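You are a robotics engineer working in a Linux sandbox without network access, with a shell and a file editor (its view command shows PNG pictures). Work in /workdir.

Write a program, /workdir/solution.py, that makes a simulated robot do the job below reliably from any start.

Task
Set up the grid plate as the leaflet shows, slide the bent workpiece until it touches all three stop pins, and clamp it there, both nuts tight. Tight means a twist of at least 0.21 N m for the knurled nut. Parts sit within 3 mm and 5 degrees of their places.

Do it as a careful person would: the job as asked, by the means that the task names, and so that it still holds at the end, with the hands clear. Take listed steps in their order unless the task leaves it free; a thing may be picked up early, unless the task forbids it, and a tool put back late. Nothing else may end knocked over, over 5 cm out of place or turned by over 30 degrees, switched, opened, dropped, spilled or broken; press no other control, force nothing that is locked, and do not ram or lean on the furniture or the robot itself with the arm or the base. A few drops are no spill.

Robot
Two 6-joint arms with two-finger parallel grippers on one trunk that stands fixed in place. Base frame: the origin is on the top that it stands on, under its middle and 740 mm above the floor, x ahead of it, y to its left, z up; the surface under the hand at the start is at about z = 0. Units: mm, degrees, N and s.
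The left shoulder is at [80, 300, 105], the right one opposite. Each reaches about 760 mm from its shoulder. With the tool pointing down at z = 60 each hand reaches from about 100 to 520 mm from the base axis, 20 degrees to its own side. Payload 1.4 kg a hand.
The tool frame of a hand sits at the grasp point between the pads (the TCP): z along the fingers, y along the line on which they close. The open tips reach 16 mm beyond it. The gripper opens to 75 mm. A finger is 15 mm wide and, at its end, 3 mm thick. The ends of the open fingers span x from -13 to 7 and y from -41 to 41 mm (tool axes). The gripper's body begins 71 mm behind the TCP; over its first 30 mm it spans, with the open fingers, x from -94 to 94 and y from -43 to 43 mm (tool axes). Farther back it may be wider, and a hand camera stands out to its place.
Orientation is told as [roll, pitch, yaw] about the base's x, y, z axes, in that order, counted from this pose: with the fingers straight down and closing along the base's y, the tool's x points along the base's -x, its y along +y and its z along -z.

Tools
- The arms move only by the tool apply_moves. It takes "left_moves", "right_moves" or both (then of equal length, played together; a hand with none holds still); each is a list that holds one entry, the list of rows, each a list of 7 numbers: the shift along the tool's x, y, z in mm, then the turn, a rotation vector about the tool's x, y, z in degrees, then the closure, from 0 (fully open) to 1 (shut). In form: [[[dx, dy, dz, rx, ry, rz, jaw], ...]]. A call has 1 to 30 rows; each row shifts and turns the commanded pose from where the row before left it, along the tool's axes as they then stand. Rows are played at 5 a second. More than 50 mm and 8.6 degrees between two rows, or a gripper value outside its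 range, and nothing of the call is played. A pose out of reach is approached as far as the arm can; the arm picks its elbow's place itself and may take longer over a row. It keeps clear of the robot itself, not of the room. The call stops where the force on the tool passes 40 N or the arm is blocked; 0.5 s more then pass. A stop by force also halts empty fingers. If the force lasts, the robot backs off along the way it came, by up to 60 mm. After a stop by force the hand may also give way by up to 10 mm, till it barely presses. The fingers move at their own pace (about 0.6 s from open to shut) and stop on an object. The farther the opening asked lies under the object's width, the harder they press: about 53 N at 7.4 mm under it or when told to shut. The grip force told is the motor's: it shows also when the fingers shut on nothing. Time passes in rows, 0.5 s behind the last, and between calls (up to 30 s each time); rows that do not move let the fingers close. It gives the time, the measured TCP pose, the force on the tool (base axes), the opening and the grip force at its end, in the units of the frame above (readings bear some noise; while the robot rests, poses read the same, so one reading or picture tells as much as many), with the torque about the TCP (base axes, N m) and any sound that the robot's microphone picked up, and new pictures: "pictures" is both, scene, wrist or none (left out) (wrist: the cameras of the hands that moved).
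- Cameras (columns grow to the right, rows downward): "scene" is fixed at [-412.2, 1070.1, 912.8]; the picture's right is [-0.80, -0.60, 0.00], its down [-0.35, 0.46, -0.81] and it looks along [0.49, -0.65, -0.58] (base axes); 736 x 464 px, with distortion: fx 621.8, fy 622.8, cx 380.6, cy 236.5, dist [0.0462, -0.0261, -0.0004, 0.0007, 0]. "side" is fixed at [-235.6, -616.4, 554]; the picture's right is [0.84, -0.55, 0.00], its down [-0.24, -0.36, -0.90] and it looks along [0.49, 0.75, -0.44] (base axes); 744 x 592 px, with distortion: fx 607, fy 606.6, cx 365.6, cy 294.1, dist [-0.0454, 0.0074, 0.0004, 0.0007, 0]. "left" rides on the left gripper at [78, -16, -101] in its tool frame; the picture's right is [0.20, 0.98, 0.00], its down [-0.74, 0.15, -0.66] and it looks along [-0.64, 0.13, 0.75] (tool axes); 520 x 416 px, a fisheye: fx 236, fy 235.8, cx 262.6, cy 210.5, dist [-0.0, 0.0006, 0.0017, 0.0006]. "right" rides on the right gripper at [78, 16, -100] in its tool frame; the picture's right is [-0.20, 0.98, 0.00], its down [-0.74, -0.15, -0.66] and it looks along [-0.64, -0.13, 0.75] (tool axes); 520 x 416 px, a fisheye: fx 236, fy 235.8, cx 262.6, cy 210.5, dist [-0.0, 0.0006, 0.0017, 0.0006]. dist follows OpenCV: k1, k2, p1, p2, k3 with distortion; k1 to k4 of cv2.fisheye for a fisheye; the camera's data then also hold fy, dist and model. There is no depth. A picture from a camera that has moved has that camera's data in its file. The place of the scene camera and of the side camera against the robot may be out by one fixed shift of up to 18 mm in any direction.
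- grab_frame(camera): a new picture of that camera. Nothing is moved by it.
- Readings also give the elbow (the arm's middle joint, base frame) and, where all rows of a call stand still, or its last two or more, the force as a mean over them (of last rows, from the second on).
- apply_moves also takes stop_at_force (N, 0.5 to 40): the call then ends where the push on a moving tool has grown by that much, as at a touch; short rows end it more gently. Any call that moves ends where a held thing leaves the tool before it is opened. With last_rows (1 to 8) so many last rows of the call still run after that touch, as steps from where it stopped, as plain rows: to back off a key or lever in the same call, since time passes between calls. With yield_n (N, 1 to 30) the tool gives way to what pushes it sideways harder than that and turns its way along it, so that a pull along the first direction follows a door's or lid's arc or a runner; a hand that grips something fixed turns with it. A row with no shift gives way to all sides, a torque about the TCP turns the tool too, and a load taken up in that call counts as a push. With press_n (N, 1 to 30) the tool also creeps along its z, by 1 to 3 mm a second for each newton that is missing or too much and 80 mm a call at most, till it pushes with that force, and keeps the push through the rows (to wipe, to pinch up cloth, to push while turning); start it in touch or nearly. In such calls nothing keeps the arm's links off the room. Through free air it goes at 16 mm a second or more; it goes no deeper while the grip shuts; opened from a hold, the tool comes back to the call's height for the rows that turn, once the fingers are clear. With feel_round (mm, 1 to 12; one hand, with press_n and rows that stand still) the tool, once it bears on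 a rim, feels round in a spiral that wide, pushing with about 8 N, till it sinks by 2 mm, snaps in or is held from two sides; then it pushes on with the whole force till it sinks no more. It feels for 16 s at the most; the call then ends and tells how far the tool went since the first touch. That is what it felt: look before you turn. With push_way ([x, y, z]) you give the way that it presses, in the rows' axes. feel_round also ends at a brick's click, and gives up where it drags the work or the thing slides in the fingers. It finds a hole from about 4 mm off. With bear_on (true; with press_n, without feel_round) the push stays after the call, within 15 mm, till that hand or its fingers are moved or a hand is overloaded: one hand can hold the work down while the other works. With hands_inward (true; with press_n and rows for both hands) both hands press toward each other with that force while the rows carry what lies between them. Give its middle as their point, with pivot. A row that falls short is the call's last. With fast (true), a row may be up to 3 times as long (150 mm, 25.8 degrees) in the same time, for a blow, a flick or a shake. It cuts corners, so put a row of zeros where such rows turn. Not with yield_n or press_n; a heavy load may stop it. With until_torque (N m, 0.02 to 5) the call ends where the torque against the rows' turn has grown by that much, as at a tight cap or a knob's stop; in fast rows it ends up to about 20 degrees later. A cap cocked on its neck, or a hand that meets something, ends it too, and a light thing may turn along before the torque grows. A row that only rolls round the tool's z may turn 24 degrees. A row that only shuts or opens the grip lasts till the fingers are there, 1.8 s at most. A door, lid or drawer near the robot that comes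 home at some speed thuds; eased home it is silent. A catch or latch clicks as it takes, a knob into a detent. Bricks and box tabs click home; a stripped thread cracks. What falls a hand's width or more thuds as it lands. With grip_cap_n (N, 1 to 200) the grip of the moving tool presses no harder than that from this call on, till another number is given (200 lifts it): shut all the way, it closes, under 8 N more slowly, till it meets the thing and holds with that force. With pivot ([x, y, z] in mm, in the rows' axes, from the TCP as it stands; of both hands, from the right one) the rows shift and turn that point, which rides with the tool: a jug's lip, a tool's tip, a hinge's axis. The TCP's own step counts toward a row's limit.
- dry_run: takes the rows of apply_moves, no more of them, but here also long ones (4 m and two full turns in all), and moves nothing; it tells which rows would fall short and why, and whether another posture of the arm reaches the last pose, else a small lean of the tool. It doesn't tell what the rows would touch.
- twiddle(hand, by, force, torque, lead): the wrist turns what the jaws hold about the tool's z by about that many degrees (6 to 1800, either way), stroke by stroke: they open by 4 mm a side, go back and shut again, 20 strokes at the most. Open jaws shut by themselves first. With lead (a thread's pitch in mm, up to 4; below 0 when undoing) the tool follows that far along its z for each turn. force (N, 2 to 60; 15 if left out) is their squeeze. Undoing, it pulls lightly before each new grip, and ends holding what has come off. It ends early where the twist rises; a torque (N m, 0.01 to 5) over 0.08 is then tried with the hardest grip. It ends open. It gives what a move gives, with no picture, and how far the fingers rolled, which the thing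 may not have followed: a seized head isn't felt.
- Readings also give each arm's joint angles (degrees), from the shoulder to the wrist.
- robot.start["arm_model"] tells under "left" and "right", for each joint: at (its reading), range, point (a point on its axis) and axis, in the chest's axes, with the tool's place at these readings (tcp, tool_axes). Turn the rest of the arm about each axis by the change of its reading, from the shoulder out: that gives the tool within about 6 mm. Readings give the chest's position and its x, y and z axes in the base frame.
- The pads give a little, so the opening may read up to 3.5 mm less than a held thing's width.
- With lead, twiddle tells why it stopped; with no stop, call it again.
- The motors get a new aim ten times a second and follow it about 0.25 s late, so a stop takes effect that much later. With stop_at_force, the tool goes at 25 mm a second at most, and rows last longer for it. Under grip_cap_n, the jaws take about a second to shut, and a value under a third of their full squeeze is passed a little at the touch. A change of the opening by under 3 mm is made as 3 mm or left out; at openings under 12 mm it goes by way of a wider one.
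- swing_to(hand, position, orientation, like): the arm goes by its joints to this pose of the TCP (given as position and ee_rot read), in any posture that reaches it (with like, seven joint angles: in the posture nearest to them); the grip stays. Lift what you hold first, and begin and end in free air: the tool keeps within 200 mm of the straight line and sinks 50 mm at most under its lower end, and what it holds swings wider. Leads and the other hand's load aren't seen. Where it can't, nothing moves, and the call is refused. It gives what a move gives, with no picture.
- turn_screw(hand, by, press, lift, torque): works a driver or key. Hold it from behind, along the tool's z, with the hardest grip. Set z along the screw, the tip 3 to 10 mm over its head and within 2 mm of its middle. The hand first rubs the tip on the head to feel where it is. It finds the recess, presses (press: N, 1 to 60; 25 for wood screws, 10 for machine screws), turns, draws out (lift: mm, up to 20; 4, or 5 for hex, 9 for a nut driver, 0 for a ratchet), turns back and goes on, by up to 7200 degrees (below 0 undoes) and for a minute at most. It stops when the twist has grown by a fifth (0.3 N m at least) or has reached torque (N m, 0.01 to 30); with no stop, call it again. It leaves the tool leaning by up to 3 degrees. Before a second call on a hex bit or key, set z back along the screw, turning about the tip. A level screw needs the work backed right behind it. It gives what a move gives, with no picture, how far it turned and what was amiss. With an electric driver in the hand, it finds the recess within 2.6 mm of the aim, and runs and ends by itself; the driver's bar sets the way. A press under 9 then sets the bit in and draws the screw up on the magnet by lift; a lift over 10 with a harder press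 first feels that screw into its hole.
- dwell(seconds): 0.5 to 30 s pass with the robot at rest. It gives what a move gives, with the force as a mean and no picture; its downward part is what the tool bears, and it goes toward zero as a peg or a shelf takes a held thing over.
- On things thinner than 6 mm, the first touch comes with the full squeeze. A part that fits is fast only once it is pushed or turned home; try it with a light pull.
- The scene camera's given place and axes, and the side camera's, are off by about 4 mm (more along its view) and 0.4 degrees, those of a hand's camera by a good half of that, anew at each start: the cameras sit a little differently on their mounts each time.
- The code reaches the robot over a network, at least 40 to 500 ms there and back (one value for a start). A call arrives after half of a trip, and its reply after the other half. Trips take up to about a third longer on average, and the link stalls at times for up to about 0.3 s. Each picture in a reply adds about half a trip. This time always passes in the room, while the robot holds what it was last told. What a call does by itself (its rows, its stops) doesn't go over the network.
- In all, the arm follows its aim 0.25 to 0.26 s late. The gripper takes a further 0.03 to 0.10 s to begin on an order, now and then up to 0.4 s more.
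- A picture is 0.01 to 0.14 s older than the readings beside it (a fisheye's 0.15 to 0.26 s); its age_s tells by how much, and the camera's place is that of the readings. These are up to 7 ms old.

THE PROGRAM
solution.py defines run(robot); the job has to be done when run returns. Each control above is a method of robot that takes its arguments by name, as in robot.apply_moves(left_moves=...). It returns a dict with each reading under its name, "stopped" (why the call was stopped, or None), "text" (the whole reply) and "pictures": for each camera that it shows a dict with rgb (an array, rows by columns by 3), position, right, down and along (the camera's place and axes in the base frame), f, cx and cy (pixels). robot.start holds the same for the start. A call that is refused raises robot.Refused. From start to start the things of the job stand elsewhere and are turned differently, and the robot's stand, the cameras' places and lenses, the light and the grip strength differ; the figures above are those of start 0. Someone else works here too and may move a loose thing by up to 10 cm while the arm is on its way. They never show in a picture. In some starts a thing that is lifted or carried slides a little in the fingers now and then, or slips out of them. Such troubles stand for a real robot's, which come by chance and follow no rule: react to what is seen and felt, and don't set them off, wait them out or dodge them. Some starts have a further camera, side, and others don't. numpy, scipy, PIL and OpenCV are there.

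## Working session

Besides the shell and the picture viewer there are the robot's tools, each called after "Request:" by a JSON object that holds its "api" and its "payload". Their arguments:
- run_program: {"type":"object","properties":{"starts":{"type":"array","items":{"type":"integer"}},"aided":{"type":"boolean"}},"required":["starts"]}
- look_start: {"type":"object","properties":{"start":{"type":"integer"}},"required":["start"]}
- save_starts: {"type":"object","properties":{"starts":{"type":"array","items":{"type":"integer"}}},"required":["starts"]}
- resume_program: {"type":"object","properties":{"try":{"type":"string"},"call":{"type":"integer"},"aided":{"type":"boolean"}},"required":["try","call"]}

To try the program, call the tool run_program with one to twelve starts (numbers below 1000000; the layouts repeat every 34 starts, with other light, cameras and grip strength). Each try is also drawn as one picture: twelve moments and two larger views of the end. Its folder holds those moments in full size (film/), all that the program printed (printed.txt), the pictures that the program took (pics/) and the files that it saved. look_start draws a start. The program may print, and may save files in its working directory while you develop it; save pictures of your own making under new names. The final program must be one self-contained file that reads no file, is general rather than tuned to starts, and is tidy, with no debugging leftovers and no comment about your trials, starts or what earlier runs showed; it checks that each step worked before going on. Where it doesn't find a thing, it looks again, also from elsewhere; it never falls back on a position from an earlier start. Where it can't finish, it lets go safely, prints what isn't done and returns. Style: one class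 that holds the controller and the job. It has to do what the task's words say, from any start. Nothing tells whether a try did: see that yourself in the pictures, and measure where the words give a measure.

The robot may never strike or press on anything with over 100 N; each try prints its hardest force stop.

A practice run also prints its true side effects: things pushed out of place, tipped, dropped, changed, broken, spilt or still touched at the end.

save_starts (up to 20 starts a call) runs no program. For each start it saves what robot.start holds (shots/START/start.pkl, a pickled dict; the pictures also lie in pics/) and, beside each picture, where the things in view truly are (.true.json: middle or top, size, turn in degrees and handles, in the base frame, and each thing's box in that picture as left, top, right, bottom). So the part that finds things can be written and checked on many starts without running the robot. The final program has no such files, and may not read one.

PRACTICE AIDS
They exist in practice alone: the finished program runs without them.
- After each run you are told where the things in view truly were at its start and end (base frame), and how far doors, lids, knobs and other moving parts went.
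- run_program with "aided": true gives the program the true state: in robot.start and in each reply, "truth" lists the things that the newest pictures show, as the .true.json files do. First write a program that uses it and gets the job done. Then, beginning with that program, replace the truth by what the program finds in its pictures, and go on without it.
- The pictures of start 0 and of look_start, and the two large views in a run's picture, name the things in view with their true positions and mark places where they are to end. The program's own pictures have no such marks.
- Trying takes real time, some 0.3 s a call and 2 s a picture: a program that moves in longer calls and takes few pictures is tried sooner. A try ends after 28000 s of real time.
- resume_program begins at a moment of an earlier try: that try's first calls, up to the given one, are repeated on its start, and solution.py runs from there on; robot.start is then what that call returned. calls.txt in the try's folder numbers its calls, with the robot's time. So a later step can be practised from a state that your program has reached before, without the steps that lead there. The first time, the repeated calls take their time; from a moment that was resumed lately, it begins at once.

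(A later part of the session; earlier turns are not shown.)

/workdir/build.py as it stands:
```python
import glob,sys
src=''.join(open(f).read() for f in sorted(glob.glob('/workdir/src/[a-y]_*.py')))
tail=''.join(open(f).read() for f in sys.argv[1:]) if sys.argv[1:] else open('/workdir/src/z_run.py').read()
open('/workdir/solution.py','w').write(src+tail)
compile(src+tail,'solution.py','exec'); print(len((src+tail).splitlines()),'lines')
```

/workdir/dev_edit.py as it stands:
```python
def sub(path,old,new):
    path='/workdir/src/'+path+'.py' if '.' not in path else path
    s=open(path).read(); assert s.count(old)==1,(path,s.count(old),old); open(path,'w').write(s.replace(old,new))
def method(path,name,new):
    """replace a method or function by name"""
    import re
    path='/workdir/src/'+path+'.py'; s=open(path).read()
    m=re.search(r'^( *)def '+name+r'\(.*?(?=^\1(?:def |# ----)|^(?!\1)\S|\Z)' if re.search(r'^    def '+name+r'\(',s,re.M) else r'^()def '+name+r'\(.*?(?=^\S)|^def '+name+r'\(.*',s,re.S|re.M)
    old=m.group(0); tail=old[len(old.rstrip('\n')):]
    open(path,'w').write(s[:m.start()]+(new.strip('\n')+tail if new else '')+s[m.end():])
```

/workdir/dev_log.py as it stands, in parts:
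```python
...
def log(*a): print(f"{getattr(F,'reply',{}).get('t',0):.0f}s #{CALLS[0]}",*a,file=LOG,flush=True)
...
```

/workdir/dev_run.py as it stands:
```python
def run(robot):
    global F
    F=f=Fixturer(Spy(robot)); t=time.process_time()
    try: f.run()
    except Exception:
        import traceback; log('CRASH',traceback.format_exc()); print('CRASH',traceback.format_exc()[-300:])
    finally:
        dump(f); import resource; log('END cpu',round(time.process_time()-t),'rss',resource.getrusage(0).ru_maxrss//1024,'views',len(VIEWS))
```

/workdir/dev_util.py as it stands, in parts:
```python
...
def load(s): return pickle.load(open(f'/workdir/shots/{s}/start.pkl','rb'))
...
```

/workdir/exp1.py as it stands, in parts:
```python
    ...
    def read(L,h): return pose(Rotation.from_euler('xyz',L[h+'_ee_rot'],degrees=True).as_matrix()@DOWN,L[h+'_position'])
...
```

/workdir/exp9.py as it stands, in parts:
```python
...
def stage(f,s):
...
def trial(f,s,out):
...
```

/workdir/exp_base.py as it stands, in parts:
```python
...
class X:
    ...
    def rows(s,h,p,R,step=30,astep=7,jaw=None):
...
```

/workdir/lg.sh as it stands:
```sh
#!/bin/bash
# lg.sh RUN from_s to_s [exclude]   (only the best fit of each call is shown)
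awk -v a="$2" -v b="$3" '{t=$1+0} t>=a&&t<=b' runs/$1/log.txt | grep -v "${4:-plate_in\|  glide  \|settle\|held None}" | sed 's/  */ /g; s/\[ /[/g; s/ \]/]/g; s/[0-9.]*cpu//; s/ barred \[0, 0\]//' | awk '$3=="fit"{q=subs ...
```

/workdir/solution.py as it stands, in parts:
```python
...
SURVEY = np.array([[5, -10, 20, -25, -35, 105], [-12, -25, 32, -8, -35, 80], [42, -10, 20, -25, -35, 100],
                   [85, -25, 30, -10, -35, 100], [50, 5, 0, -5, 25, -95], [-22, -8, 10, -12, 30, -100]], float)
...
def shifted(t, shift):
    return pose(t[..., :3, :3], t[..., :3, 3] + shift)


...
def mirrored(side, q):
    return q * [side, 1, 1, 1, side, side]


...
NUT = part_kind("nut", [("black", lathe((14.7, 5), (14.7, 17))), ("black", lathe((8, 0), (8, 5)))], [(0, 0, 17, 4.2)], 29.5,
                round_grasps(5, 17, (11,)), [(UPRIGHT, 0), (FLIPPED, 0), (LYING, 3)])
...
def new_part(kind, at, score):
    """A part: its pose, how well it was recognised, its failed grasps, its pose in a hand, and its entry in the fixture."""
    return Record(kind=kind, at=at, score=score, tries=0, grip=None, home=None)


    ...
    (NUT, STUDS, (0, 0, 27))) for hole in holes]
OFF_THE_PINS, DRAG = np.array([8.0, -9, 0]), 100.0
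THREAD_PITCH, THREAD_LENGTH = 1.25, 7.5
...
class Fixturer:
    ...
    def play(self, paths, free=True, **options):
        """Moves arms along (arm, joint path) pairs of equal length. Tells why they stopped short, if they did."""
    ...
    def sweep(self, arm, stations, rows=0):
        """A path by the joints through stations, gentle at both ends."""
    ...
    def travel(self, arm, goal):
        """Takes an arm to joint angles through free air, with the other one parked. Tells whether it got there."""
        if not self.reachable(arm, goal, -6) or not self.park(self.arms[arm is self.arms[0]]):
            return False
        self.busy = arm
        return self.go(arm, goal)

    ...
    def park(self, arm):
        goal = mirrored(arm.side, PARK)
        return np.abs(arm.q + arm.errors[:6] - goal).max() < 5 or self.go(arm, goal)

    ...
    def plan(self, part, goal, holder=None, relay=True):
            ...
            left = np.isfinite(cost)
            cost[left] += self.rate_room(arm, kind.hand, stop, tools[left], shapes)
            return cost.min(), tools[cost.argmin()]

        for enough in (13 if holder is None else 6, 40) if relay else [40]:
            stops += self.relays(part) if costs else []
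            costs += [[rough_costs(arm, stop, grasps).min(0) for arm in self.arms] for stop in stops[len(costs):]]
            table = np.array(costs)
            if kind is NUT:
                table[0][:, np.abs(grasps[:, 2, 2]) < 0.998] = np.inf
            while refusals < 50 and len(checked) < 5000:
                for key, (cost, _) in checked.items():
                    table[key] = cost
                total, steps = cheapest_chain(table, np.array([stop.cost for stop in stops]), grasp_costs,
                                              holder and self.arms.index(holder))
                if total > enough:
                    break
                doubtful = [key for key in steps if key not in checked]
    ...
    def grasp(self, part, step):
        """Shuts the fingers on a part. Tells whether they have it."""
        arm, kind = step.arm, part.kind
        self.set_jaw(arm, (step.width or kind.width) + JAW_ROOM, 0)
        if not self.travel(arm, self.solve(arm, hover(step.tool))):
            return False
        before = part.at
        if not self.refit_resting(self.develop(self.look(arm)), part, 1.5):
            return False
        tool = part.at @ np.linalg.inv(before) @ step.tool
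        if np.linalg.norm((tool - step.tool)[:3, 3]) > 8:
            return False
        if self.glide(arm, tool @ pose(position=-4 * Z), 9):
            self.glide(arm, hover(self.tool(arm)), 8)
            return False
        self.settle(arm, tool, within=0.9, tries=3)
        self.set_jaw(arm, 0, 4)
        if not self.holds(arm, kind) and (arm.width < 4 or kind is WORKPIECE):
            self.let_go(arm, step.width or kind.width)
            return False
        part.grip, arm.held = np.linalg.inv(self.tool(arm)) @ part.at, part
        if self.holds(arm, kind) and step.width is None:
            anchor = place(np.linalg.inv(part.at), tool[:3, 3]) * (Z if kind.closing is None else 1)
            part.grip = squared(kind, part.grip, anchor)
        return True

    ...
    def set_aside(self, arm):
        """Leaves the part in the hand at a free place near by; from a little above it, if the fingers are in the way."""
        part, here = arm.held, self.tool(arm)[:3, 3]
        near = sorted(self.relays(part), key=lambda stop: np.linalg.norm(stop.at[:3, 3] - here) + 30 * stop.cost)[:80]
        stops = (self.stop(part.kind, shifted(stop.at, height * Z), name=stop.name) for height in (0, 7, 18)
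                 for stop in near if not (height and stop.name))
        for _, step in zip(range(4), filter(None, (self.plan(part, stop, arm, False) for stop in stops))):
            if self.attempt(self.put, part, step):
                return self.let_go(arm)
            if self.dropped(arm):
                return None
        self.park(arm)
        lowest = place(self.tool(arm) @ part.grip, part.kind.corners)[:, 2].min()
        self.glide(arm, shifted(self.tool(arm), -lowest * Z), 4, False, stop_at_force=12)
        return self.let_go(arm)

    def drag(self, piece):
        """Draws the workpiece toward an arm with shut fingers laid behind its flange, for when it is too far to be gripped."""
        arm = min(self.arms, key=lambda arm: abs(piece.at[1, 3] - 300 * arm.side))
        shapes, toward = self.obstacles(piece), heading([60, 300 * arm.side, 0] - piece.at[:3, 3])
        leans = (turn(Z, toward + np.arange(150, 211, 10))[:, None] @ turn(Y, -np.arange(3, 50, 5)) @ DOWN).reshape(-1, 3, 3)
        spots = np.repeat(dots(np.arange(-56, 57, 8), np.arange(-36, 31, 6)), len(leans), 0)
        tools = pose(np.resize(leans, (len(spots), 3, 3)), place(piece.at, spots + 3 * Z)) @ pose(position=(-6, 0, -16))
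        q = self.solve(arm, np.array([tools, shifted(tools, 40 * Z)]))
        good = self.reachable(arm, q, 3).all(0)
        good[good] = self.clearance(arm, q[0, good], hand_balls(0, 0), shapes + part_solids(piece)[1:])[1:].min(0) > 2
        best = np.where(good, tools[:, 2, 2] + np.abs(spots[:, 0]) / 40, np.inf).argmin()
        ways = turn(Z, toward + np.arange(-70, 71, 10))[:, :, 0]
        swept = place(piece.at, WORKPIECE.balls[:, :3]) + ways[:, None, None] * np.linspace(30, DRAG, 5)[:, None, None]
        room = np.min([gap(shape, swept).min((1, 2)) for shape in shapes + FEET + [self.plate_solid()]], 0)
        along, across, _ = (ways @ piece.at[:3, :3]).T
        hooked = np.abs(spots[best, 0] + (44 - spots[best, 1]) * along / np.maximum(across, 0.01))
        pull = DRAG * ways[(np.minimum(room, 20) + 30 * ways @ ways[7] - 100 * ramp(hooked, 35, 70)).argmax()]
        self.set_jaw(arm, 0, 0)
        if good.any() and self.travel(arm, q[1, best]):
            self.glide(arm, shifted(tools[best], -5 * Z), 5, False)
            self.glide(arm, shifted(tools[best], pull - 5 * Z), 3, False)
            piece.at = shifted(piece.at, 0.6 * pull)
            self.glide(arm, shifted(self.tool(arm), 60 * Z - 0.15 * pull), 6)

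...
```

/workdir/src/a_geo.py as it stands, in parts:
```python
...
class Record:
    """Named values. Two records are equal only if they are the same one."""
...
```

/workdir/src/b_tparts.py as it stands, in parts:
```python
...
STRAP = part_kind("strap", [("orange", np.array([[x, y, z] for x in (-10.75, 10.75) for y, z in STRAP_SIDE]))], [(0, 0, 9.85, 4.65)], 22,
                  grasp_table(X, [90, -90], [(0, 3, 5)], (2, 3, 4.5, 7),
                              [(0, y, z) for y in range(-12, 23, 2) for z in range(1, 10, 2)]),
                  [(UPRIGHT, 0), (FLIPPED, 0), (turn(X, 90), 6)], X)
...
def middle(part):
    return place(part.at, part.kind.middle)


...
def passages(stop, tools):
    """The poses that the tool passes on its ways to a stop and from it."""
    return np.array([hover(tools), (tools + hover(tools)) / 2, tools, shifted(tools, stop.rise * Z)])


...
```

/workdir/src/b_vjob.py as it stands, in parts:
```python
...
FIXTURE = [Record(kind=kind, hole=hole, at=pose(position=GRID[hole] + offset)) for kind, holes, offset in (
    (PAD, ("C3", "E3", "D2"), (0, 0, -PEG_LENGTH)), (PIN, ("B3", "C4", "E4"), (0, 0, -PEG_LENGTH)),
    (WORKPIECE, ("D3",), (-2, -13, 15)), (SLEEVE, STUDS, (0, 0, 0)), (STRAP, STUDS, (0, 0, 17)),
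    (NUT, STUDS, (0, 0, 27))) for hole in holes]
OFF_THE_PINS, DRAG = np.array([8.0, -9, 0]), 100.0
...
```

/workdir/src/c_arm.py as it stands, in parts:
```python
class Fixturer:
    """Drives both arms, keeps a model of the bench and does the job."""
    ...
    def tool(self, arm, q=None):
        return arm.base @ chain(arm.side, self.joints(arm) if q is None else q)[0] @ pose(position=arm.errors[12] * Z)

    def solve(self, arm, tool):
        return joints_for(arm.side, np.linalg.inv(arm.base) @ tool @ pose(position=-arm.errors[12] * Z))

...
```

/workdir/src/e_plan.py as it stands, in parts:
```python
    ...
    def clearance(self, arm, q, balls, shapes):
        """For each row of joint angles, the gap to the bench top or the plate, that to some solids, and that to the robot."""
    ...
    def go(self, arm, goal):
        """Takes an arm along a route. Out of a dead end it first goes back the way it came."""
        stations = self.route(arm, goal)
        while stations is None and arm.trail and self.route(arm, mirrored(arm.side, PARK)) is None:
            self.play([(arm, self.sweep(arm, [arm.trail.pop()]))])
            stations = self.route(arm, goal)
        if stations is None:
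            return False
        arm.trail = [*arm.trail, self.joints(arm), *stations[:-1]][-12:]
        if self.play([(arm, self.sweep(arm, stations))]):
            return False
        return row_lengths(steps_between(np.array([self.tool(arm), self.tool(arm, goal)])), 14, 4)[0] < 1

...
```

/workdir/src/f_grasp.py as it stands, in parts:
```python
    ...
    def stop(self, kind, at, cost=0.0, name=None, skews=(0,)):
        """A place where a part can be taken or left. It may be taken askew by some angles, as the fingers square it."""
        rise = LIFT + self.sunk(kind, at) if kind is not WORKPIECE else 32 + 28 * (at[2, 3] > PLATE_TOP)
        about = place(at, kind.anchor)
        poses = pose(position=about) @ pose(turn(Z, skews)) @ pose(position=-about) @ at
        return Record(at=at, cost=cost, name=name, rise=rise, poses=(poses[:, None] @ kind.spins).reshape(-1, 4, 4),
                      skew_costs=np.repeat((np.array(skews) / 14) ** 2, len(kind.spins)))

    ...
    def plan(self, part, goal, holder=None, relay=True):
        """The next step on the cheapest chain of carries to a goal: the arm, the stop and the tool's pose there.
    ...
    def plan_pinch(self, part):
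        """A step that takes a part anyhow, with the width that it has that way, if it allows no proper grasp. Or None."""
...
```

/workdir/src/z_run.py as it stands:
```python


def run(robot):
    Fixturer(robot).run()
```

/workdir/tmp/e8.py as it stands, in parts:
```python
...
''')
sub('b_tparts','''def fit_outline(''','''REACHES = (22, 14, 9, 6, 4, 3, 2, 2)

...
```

View /workdir/runs/026_start35/film/00_0s.png

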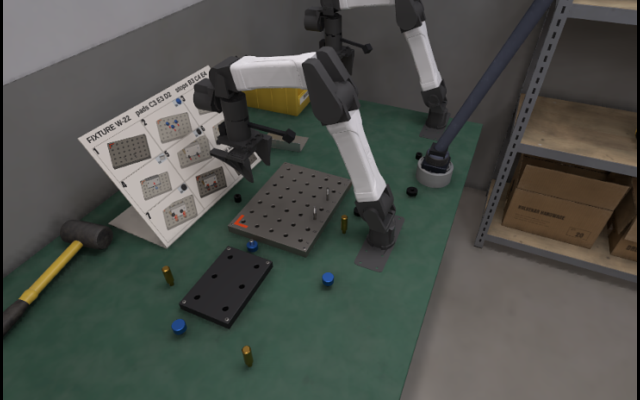

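```bash
cd /workdir && W=190 ./lg.sh 026_start7 571 612; W=190 ./lg.sh 026_start7 657 700;  W=190 ./lg.sh 026_start7 778 800; cat exp9.py | head -50
```

```text
571s #273 fit v65 sleeve q=0.75 [0.4 -0.2 0.9 0. -0.4 -0. 0.] at [177.8 -112.1 31.8]
571s #273 offset 65 [0.2 0.4 0.9 0.4 0. -0.]
571s #273 sits sleeve
571s #273 === installed sleeve E1
582s #276 identify [66] strap 0.83 [-19. -215.5 5.] t0 y59 | strap 0.77 [-18.3 -215.7 5.] t179 y-122 
585s #278 identify [66, 67] strap 0.84 [-19. -215.5 5.] t0 y59 | strap 0.78 [-18.3 -215.7 5.] t179 y-122 
600s #297 plan strap None barred [2, 16] 
600s #417 PINCH strap None 
667s #439 identify [72] strap 0.82 [-18.8 -215.8 5.] t0 y59 | strap 0.75 [-18.2 -216. 5.] t179 y-122 
669s #441 identify [72, 73] strap 0.80 [-18.8 -215.8 5.] t0 y59 | strap 0.72 [-18.2 -216. 5.] t179 y-122 
669s #441 plan strap None barred [45, 93] 
683s #452 PINCH strap None 
697s #455 identify [74] strap 0.83 [-18.7 -215.5 4.9] t0 y59 | strap 0.74 [-18.1 -215.8 5.] t179 y-122 
699s #457 identify [74, 75] strap 0.84 [-18.7 -215.5 4.9] t0 y59 | strap 0.75 [-18.1 -215.8 5.] t179 y-122 
699s #457 plan strap None barred [54, 93] 
699s #457 PINCH strap None 
778s #506 identify [98, 99] strap 0.84 [-19. -215.7 4.9] t0 y59 | strap 0.76 [-18.3 -216. 5.] t179 y-121 
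778s #506 plan strap None barred [54, 94] 
778s #506 PINCH strap None 
792s #508 END  151 rss 490 views 100
import time
np.set_printoptions(suppress=True,linewidth=200,precision=0)
def stage(f,s):
    (px,py),things=DATA[s]; f.plate=pose(turn(Z,-45 if s in(2,11) else -90),[px,py,22]); f.parts=[]
    f.rack=[solid(f.plate@pose(position=(-297,0,-22)),RACK_HALF)]; f.furniture=list(f.rack); K={k.name:k for k in KINDS}
    for a in f.arms: a.barred=[]; a.failures=[]
    for n,c,yaw,tilt,size in things:
        if n=='leaflet': f.furniture.append(solid(pose(turn(Z,yaw+(90 if s not in (2,11) else 90)),[*c[:2],0])@pose(position=(-83,0,0))@pose(turn(Y,LEAFLET_LEAN))@pose(position=(56,0,160)),(60,216,165)))
        elif n not in K: f.furniture.append(solid(pose(turn(Z,yaw),c),np.array(size)/2))
        else:
            k=K[n]; R=turn(Z,yaw)@turn(Y,tilt); f.parts.append(new_part(k,pose(R,c-R@((k.corners.min(0)+k.corners.max(0))/2)),1))
def trial(f,s,out):
    stage(f,s); line=[]
    for e in FIXTURE:
        at=shifted(e.at,OFF_THE_PINS*(e.kind is WORKPIECE)); goal=f.stop(e.kind,f.plate@at,name=e.hole)
        c=[p for p in f.parts if p.kind is e.kind and not p.home]
        if not c: line.append('no '+e.kind.name); continue
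        p=c[0]; t=time.process_time(); nb=sum(len(a.barred) for a in f.arms); st=f.plan(p,goal); dt=time.process_time()-t; nb=sum(len(a.barred) for a in f.arms)-nb
        if st is None:
            t=time.process_time(); n0=sum(len(a.barred) for a in f.arms); st=f.plan_pinch(p)
            line.append(f'NONE {e.kind.name}{middle(p)} b{nb} {dt:.0f}s pinch '+(f"{st.arm.name} c{st.cost:.0f} w{st.width}" if st else 'NONE')+f" b{sum(len(a.barred) for a in f.arms)-n0} {time.process_time()-t:.0f}s")
        else:
            b=f.clearance(st.arm,f.solve(st.arm,passages(st.stop,st.tool)),e.kind.hand,[])[2].min()
            if st.cost>22 or nb>30: line.append(f'{e.kind.name}{middle(p)[:2]} c{st.cost:.0f} g{b:.0f} b{nb} {dt:.0f}s')
        p.at=f.plate@e.at; p.home=e
    for nut in [p for p in f.parts if p.kind is NUT]:
        n=[len(f.free_turn(a,nut,False)) for a in f.arms]
        if max(n)<=14: line.append(f'turn {n} {[len(f.free_turn(a,nut,True)) for a in f.arms]}')
    print(s,'; '.join(line).replace('.','').replace('  ',' '),file=out,flush=True)
def run(robot):
    f=Fixturer(robot)
    for a in f.arms: a.errors=a.errors*0
    raised=[(a,mirrored(a.side,SURVEY[0])) for a in f.arms]; n=max(len(f.sweep(a,[q])) for a,q in raised)
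    f.play([(a,f.sweep(a,[q],n)) for a,q in raised]); [f.park(a) for a in f.arms]
    out=open('log.txt','w')
    for s in (LAY[0::2] if robot.start['left_position'][0]==393.8 else LAY[1::2]): trial(f,s,out)
```

View /workdir/runs/026_start7/film/00_0s.png

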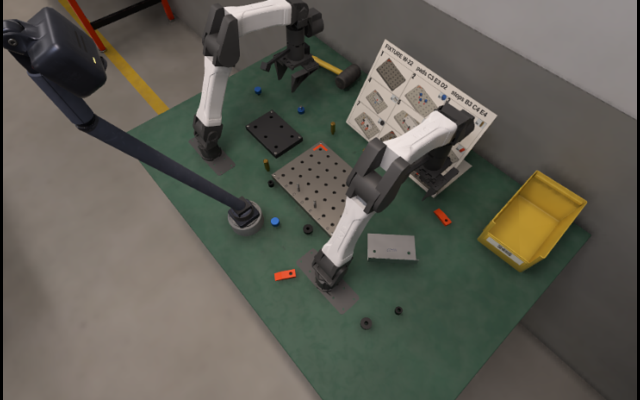

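```bash
cd /workdir && grep -l "pinch" runs/0[01]*/log.txt | head; grep -h "pinch" runs/01*/log.txt | cut -c1-330 | head -30; grep -n "def raised_over" -A8 src/*.py; grep -n "def rows_along" -A8 src/*.py
```

```text
src/b_see.py:7:def raised_over(q):
src/b_see.py-8-    """Joint angles with the hand drawn in and high, in the direction of others."""
src/b_see.py-9-    return np.array([q[0], -12, 14, -12, q[4] / 2, q[5]])
src/b_see.py-10-
src/b_see.py-11-
src/b_see.py-12-def project(view, points, camera=None):
src/b_see.py-13-    """Pixels of points in a fisheye picture."""
src/b_see.py-14-    fx, fy, cx, cy, *k = view.lens
src/b_see.py-15-    camera = view.camera if camera is None else camera
src/b_see.py:2:def rows_along(arm, aims):
src/b_see.py-3-    """The robot's argument for a move of an arm along joint angles."""
src/b_see.py-4-    return {arm.name + "_moves": [[[*step, arm.jaw] for step in steps_between(chain(arm.side, aims)[0]).tolist()]]}
src/b_see.py-5-
src/b_see.py-6-
src/b_see.py-7-def raised_over(q):
src/b_see.py-8-    """Joint angles with the hand drawn in and high, in the direction of others."""
src/b_see.py-9-    return np.array([q[0], -12, 14, -12, q[4] / 2, q[5]])
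src/b_see.py-10-
```

```bash
cd /workdir && ls runs | tr '\n' ' ' | cut -c1-1500; echo; grep -rh "NONE" runs/0*/log.txt runs/0*/printed.txt 2>/dev/null | cut -c1-300 | head -30; cat > t_near.py <<'EOF'
from dev_off import *
exec(open('exp9_data.py').read()+open('exp9.py').read())
f=Fixturer(Record(start=pickle.load(open('runs/020_start1/start.pkl','rb'))))
for a in f.arms: a.errors=a.errors*0
stage(f,7); p=[p for p in f.parts if p.kind is STRAP and p.at[0,3]<0][0]; print(middle(p))
S=[]
def barred(s,arm,hand,stop,tool):
    q=s.solve(arm,passages(stop,tool)); S.append((arm.name,q[2].round(),s.clearance(arm,q,hand,[])[2].round(),tool[:3,2].round(2).tolist())); arm.barred.append(tool); return True
Fixturer.barred=barred
f.plan(p,f.stop(STRAP,f.plate@FIXTURE[9].at,name='C1')); print(len(S))
for s in S[:12]: print(*s)
S.clear(); f.plan_pinch(p); print(len(S))
for s in S[:25]: print(*s)
EOF
python t_near.py
```

```text
003_start4 004_start0 005_start0 006_start19 007_start19 008_start0 008_start19 008_start4 008_start5 009_start0 009_start12 009_start2 009_start25 009_start29 009_start3 010_start0 011_start29 012_start0 013_start0 014_start0 015_start0 016_start0 016_start12 016_start29 017_start0 018_start0 019_start1 019_start10 019_start12 019_start2 019_start25 019_start6 020_start1 020_start10 020_start12 020_start2 020_start25 020_start6 021_start0 021_start1 022_start1 022_start13 022_start2 022_start20 022_start25 022_start6 023_start2 024_start2 025_start2 026_start11 026_start2 026_start3 026_start35 026_start54 026_start7 027_start2 028_start2 

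2 pad[91 30] c8 g9 b0 9s; NONE workpiece[ 736 -181  1] b0 0s; NONE strap[ 670 -333  5] b0 1s; strap[ 553 -431] c16 g185 b0 1s; nut[ 672 -470] c17 g230 b0 1s
11 pad[41 69] c9 g8 b7 11s; pin[158 221] c7 g25 b10 6s; NONE sleeve[ 735 -387  9] b0 1s; NONE strap[ 664 -272  5] b0 0s; NONE strap[ 621 -344  5] b0 0s
13 pin[152 307] c9 g8 b47 12s; NONE sleeve[130 232  9] b184 22s; strap[445 39] c15 g186 b0 2s
20 pad[140 253] c10 g-7 b5 10s; NONE pad[135 334 22] b157 41s; pin[288 295] c20 g89 b0 9s; sleeve[110 207] c13 g5 b42 7s; nut[ 131 -231] c16 g10 b12 3s
26 NONE pad[245 353 22] b1 10s
7 pad[413 243] c21 g140 b0 4s; pad[ 58 -68] c8 g8 b11 14s; NONE strap[ -20 -212  5] b25 8s; nut[ 57 -458] c8 g34 b1 0s
24 strap[ 295 -618] c17 g137 b0 2s; NONE strap[ 111 -378  5] b50 18s; nut[ 147 -239] c22 g-22 b136 18s; turn [0, 10] [0, 30]
[ -20. -212.    5.]
50
right [132.   4.  45. -26.  -1.   2.] [19. 13.  7.  9.] [0.27, -0.28, -0.92]
right [ 49.  26.   6. -16.  17. -47.] [120. 127. 133. 123.] [-0.38, -0.0, -0.92]
right [132.   4.  45. -27.  -1.   2.] [19. 13.  7.  9.] [0.27, -0.28, -0.92]
right [ 49.  26.   6. -17.  17. -47.] [121. 127. 133. 124.] [-0.38, -0.0, -0.92]
right [132.  -5.  49. -30.  -1.   2.] [ 10.   3. -11.  -4.] [0.18, -0.19, -0.97]
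right [ 52.  21.   9. -21.  12. -51.] [133. 138. 125. 135.] [-0.26, -0.0, -0.97]
right [132.  -5.  49. -30.  -1.   2.] [  9.   2. -11.  -5.] [0.18, -0.19, -0.97]
right [ 52.  21.  10. -21.  12. -51.] [133. 139. 125. 135.] [-0.26, -0.0, -0.97]
right [138. -35.  62. -33.   5.  41.] [ -0. -14. -13. -13.] [-0.13, 0.0, -0.99]
right [ 62.   8.  20. -32.  -7. -62.] [71. 64. 52. 71.] [0.13, 0.0, -0.99]
right [138. -35.  62. -33.   5.  41.] [ -1. -14. -13. -13.] [-0.13, 0.0, -0.99]
right [ 62.   8.  21. -32.  -7. -62.] [70. 63. 51. 71.] [0.13, 0.0, -0.99]
120
right [131.  13.  39. -23.   1.  -1.] [27. 30. 27. 26.] [0.3, -0.36, -0.88]
right [131.   6.  42. -26.   0.  -1.] [28. 23. 18. 19.] [0.24, -0.29, -0.93]
right [136.  12.  39. -23.  -2.   3.] [32. 29. 25. 25.] [0.36, -0.3, -0.88]
right [131.  19.  35. -20.   1.  -1.] [29. 35. 33. 32.] [0.36, -0.43, -0.83]
right [136.   6.  42. -27.  -2.   4.] [26. 22. 17. 18.] [0.29, -0.24, -0.93]
right [136.  19.  35. -20.  -2.   3.] [37. 34. 32. 30.] [0.43, -0.36, -0.83]
right [126.   6.  43. -27.   2.  -6.] [15. 20. 16. 17.] [0.19, -0.32, -0.93]
right [141.  12.  39. -24.  -4.   8.] [30. 26. 23. 22.] [0.41, -0.23, -0.88]
right [141.   5.  43. -27.  -3.   9.] [24. 19. 15. 15.] [0.32, -0.19, -0.93]
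right [131.  -1.  46. -29.   0.  -1.] [20. 13.  5.  7.] [0.18, -0.21, -0.96]
right [142.  18.  36. -21.  -5.   7.] [35. 32. 30. 28.] [0.48, -0.28, -0.83]
right [136.  -1.  46. -29.  -1.   4.] [19. 12.  3.  6.] [0.21, -0.18, -0.96]
right [137.  25.  32. -17.  -2.   3.] [40. 39. 37. 35.] [0.49, -0.41, -0.77]
right [131.  25.  32. -16.   1.  -1.] [26. 31. 36. 34.] [0.41, -0.49, -0.77]
right [127.  -1.  46. -29.   2.  -7.] [18. 11.  2.  5.] [0.14, -0.24, -0.96]
right [113. -21.  57. -33.   3. -43.] [10.  5.  5.  6.] [-0.02, -0.07, -1.0]
right [105. -17.  57. -32.   7. -45.] [10.  6.  7.  4.] [-0.09, -0.15, -0.98]
right [126.  12.  39. -24.   3.  -5.] [ 3. 10. 17. 14.] [0.23, -0.41, -0.88]
right [140.  -1.  47. -30.  -3.  10.] [17. 10.  1.  3.] [0.24, -0.14, -0.96]
right [117. -28.  60. -33.  -2. -57.] [-1. -1. -1. -1.] [0.02, 0.03, -1.0]
right [118. -27.  59. -34.  -1. -48.] [3. 0. 3. 3.] [0.01, 0.03, -1.0]
right [142.  24.  33. -17.  -5.   6.] [38. 37. 35. 32.] [0.56, -0.32, -0.77]
right [123.  -2.  47. -30.   3. -12.] [ 1.  9. -1.  2.] [0.09, -0.26, -0.96]
left [-95.  34.  -1. -69. -15. -20.] [27. 20. 16. 17.] [-0.31, -0.53, -0.79]
right [110. -23.  59. -33.   3. -50.] [ 4. -1.  3.  3.] [-0.03, -0.06, -1.0]
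```

```bash
cd /workdir && cat > tmp/e15.py <<'EOF'
from dev_edit import *
sub('b_see','''np.array([q[0], -12, 14, -12, q[4] / 2, q[5]])''','''np.array([q[0], -28, 16, -8, q[4] / 2, q[5]])''')
sub('f_grasp','''            if kind is NUT:
''','''            if kind is NUT and goal.name:
''')
sub('b_vjob','''np.array([8.0, -9, 0]), 100.0''','''np.array([8.0, -9, 0]), 75.0''')
sub('g_act','''piece.at = shifted(piece.at, 0.6 * pull)''','''piece.at = shifted(piece.at, 0.4 * pull)''')
sub('g_act','''        self.park(arm)
        lowest = place''','''        self.travel(arm, self.solve(arm, shifted(part.source, 60 * Z)))
        lowest = place''')
sub('g_act','''        part.grip, arm.held = np.linalg.inv(self.tool(arm)) @ part.at, part
''','''        part.grip, part.source, arm.held = np.linalg.inv(self.tool(arm)) @ part.at, tool, part
''')
sub('g_act','''"""Leaves the part in the hand at a free place near by; from a little above it, if the fingers are in the way."""''','''"""Leaves the part in the hand at a free place near by, from a little above it if the fingers are in the way,
        or else where it was taken."""''')
sub('b_tparts','''"""A part: its pose, how well it was recognised, its failed grasps, its pose in a hand, and its entry in the fixture."""
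    return Record(kind=kind, at=at, score=score, tries=0, grip=None, home=None)''','''"""A part: its pose, how well it was recognised, its failed grasps, its pose in a hand, that hand's pose
    as it took it, and its entry in the fixture."""
    return Record(kind=kind, at=at, score=score, tries=0, grip=None, source=None, home=None)''')
EOF
PYTHONPATH=. python tmp/e15.py; grep -n "^LAY" exp9_data.py | cut -c1-200; cat > exp12.py <<'EOF'
LAY=[7,13,20,24,1,3,23,30,31,32,12,26]
STAT=[0,0,0]
class Dry:
    def __init__(s,r): s.r=r; s.start=r.start; s.Refused=r.Refused
    def __getattr__(s,n):
        def call(**k):
            out=getattr(s.r,n)(**k)
            if n=='dry_run':
                short=[int(row) for rows in re.findall(r"short: row ([\d, ]+)", out['text']) for row in rows.split(",")]
                STAT[0]+=1; STAT[1]+=any(r<=6 for r in short); STAT[2]+=any(6<r<=11 for r in short)
            return out
        return call
def run(robot):
    f=Fixturer(Dry(robot))
    for a in f.arms: a.errors=a.errors*0
    raised=[(a,mirrored(a.side,SURVEY[0])) for a in f.arms]; n=max(len(f.sweep(a,[q])) for a,q in raised)
    f.play([(a,f.sweep(a,[q],n)) for a,q in raised]); [f.park(a) for a in f.arms]
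    out=open('log.txt','w')
    for s in (LAY[0::2] if robot.start['left_position'][0]==393.8 else LAY[1::2]):
        STAT[:]=0,0,0; trial(f,s,out); print('   dry runs, short in swing, short in descent',STAT,file=out,flush=True)
EOF
python build.py exp9_data.py exp9.py exp12.py; tail -c 300 solution.py
```

```text
2:LAY=[s for s in range(34) if s not in (21,17,8,15,18,25,29,33)]
2166 lines
(a,f.sweep(a,[q],n)) for a,q in raised]); [f.park(a) for a in f.arms]
    out=open('log.txt','w')
    for s in (LAY[0::2] if robot.start['left_position'][0]==393.8 else LAY[1::2]):
        STAT[:]=0,0,0; trial(f,s,out); print('   dry runs, short in swing, short in descent',STAT,file=out,flush=True)
```

Request:
{"api": "run_program", "payload": {"starts": [0,1]}}

```text
start 0: the program ran to its end; ended at 255 s after 621 calls; force stops 0; side effects: none; picture: runs/029_start0/film.png
truly, at the start (base frame, mm): rest pad middle [460.0, 477.0, 15.0], turned -156.0 degrees; rest pad middle [392.0, 191.0, 15.0], turned 142.0 degrees; rest pad middle [393.0, 279.0, 15.0], turned 138.0 degrees; stop pin middle [277.0, 598.0, 28.0], turned -51.0 degrees; stop pin middle [181.0, 339.0, 28.0], turned 46.0 degrees; stop pin middle [431.0, 413.0, 28.0], turned 0.0 degrees; bent steel workpiece middle [395.0, -64.0, 17.0], turned -92.0 degrees; spacer sleeve middle [84.0, 55.0, 9.0], turned -154.0 degrees; clamp strap middle [328.0, -189.0, 5.0], turned 97.0 degrees; spacer sleeve middle [101.0, 182.0, 9.0], turned 32.0 degrees; clamp strap middle [177.0, -117.0, 5.0], turned 48.0 degrees; knurled nut middle [303.0, -60.0, 9.0], turned 98.0 degrees; knurled nut middle [56.0, 130.0, 9.0], turned 21.0 degrees; leaflet middle [571.0, 192.0, 133.0], turned -94.0 degrees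; parts bin middle [590.0, -320.0, 63.0], turned -87.0 degrees; rubber mallet middle [630.0, 620.0, 29.0], turned -82.0 degrees
truly, at the end (base frame, mm): rest pad middle [460.0, 477.0, 15.0], turned -156.0 degrees; rest pad middle [392.0, 191.0, 15.0], turned 142.0 degrees; rest pad middle [393.0, 279.0, 15.0], turned 138.0 degrees; stop pin middle [277.0, 598.0, 28.0], turned -51.0 degrees; stop pin middle [181.0, 339.0, 28.0], turned 46.0 degrees; stop pin middle [431.0, 413.0, 28.0], turned 0.0 degrees; bent steel workpiece middle [395.0, -64.0, 17.0], turned -92.0 degrees; spacer sleeve middle [84.0, 55.0, 9.0], turned -154.0 degrees; clamp strap middle [328.0, -189.0, 5.0], turned 97.0 degrees; spacer sleeve middle [101.0, 182.0, 9.0], turned 32.0 degrees; clamp strap middle [177.0, -117.0, 5.0], turned 48.0 degrees; knurled nut middle [303.0, -60.0, 9.0], turned 98.0 degrees; knurled nut middle [56.0, 130.0, 9.0], turned 21.0 degrees

start 1: the program ran to its end; ended at 220 s after 752 calls; force stops 0; side effects: none; picture: runs/029_start1/film.png
truly, at the start (base frame, mm): rest pad middle [343.0, 701.0, 15.0], turned -95.0 degrees; rest pad middle [333.0, 452.0, 15.0], turned -34.0 degrees; rest pad middle [123.0, 479.0, 15.0], turned 110.0 degrees; stop pin middle [183.0, 704.0, 28.0], turned -130.0 degrees; stop pin middle [438.0, 615.0, 28.0], turned -137.0 degrees; stop pin middle [152.0, 315.0, 28.0], turned -48.0 degrees; bent steel workpiece middle [487.0, 9.0, 17.0], turned 8.0 degrees; spacer sleeve middle [462.0, 317.0, 9.0], turned -136.0 degrees; clamp strap middle [284.0, -36.0, 5.0], turned -7.0 degrees; spacer sleeve middle [63.0, -78.0, 9.0], turned -88.0 degrees; clamp strap middle [320.0, -200.0, 5.0],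 turned -161.0 degrees; knurled nut middle [36.0, 102.0, 9.0], turned -74.0 degrees; knurled nut middle [141.0, 236.0, 9.0], turned 104.0 degrees; leaflet middle [605.0, 321.0, 133.0], turned -93.0 degrees; parts bin middle [640.0, -220.0, 63.0], turned -87.0 degrees
truly, at the end (base frame, mm): rest pad middle [343.0, 701.0, 15.0], turned -95.0 degrees; rest pad middle [333.0, 452.0, 15.0], turned -34.0 degrees; rest pad middle [123.0, 479.0, 15.0], turned 110.0 degrees; stop pin middle [183.0, 704.0, 28.0], turned -130.0 degrees; stop pin middle [438.0, 615.0, 28.0], turned -137.0 degrees; stop pin middle [152.0, 315.0, 28.0], turned -48.0 degrees; bent steel workpiece middle [487.0, 9.0, 17.0], turned 8.0 degrees; spacer sleeve middle [462.0, 317.0, 9.0], turned -136.0 degrees; clamp strap middle [284.0, -36.0, 5.0], turned -7.0 degrees; spacer sleeve middle [63.0, -78.0, 9.0], turned -88.0 degrees; clamp strap middle [320.0, -200.0, 5.0], turned -161.0 degrees; knurled nut middle [36.0, 102.0, 9.0], turned -74.0 degrees; knurled nut middle [141.0, 236.0, 9.0], turned 104.0 degrees
```

```bash
cd /workdir && cat runs/029_start0/log.txt runs/029_start1/log.txt | cut -c1-330
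```

```text
7 
   dry runs, short in swing, short in descent [21, 0, 0]
20 NONE pad[135 334 22] b50 8s pinch left c7 w24 b20 2s; NONE sleeve[110 207  9] b50 6s pinch right c4 w14 b1 1s
   dry runs, short in swing, short in descent [144, 0, 38]
1 pad[333 452] c25 g155 b0 3s; pin[152 315] c8 g2 b31 8s; turn [9, 0] [30, 0]; turn [11, 0] [30, 0]
   dry runs, short in swing, short in descent [88, 0, 7]
23 NONE pin[174 308  8] b50 15s pinch left c9 w14 b50 2s; turn [9, 0] [30, 0]; turn [11, 0] [30, 0]
   dry runs, short in swing, short in descent [118, 0, 9]
31 NONE pad[143 235  8] b50 10s pinch right c5 w24 b40 4s
   dry runs, short in swing, short in descent [135, 0, 6]
12 NONE pin[137 211  8] b50 14s pinch right c5 w44 b31 1s
   dry runs, short in swing, short in descent [112, 0, 1]
13 pin[152 307] c9 g1 b35 8s; NONE sleeve[130 232  9] b50 6s pinch right c6 w19 b78 3s
   dry runs, short in swing, short in descent [187, 0, 22]
24 strap[ 111 -378] c25 g24 b31 7s; NONE nut[ 147 -239  12] b50 6s pinch left c6 w29 b45 4s; turn [0, 10] [0, 30]
   dry runs, short in swing, short in descent [185, 0, 8]
3 pad[331 783] c22 g247 b0 3s; strap[146 220] c23 g18 b17 4s; turn [9, 0] [30, 0]; turn [11, 0] [30, 0]
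   dry runs, short in swing, short in descent [104, 0, 13]
30 NONE pad[ 94 424 22] b50 7s pinch left c4 w24 b21 2s; NONE pad[157 293 22] b50 9s pinch left c6 w24 b24 3s; turn [9, 0] [30, 0]; turn [11, 0] [30, 0]
   dry runs, short in swing, short in descent [162, 0, 5]
32 NONE pin[125 368 35] b50 9s pinch left c3 w14 b5 1s; turn [9, 0] [30, 0]; turn [11, 0] [30, 0]
   dry runs, short in swing, short in descent [108, 0, 4]
26 NONE pad[245 353 22] b1 5s pinch left c12 w29 b0 2s
   dry runs, short in swing, short in descent [3, 0, 1]
```

```bash
cd /workdir && sed -i 's/self.tool(arm, goal)\])), 14, 4)\[0\] < 1/self.tool(arm, goal)])), 22, 4.5)[0] < 1/' src/e_plan.py && grep -n "22, 4.5" src/e_plan.py && python build.py dev_log.py dev_run.py && cat > st.sh <<'EOF'
#!/bin/bash
# st.sh RUNPREFIX : short event list of each start
for d in runs/$1_start*; do echo "--- $d"; grep -E "FAIL|DROP|PINCH|ASIDE|DRAG|gaps|END|CRASH|Error|out of reach|force on the tool|thud|crack|=== inst" $d/log.txt | sed 's/  */ /g; s/\[ /[/g; s/ toolz.*//; s/apply_moves | //' | cut -c1-110 | awk '{if($3=="==="){printf "[%s %s %s] ",$1,$5,$6} else {print ""; printf "%s",$0" "}}' | head -${N:-30}; echo; done
EOF
chmod +x st.sh
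```

```text
114:        return row_lengths(steps_between(np.array([self.tool(arm), self.tool(arm, goal)])), 22, 4.5)[0] < 1
2183 lines
```

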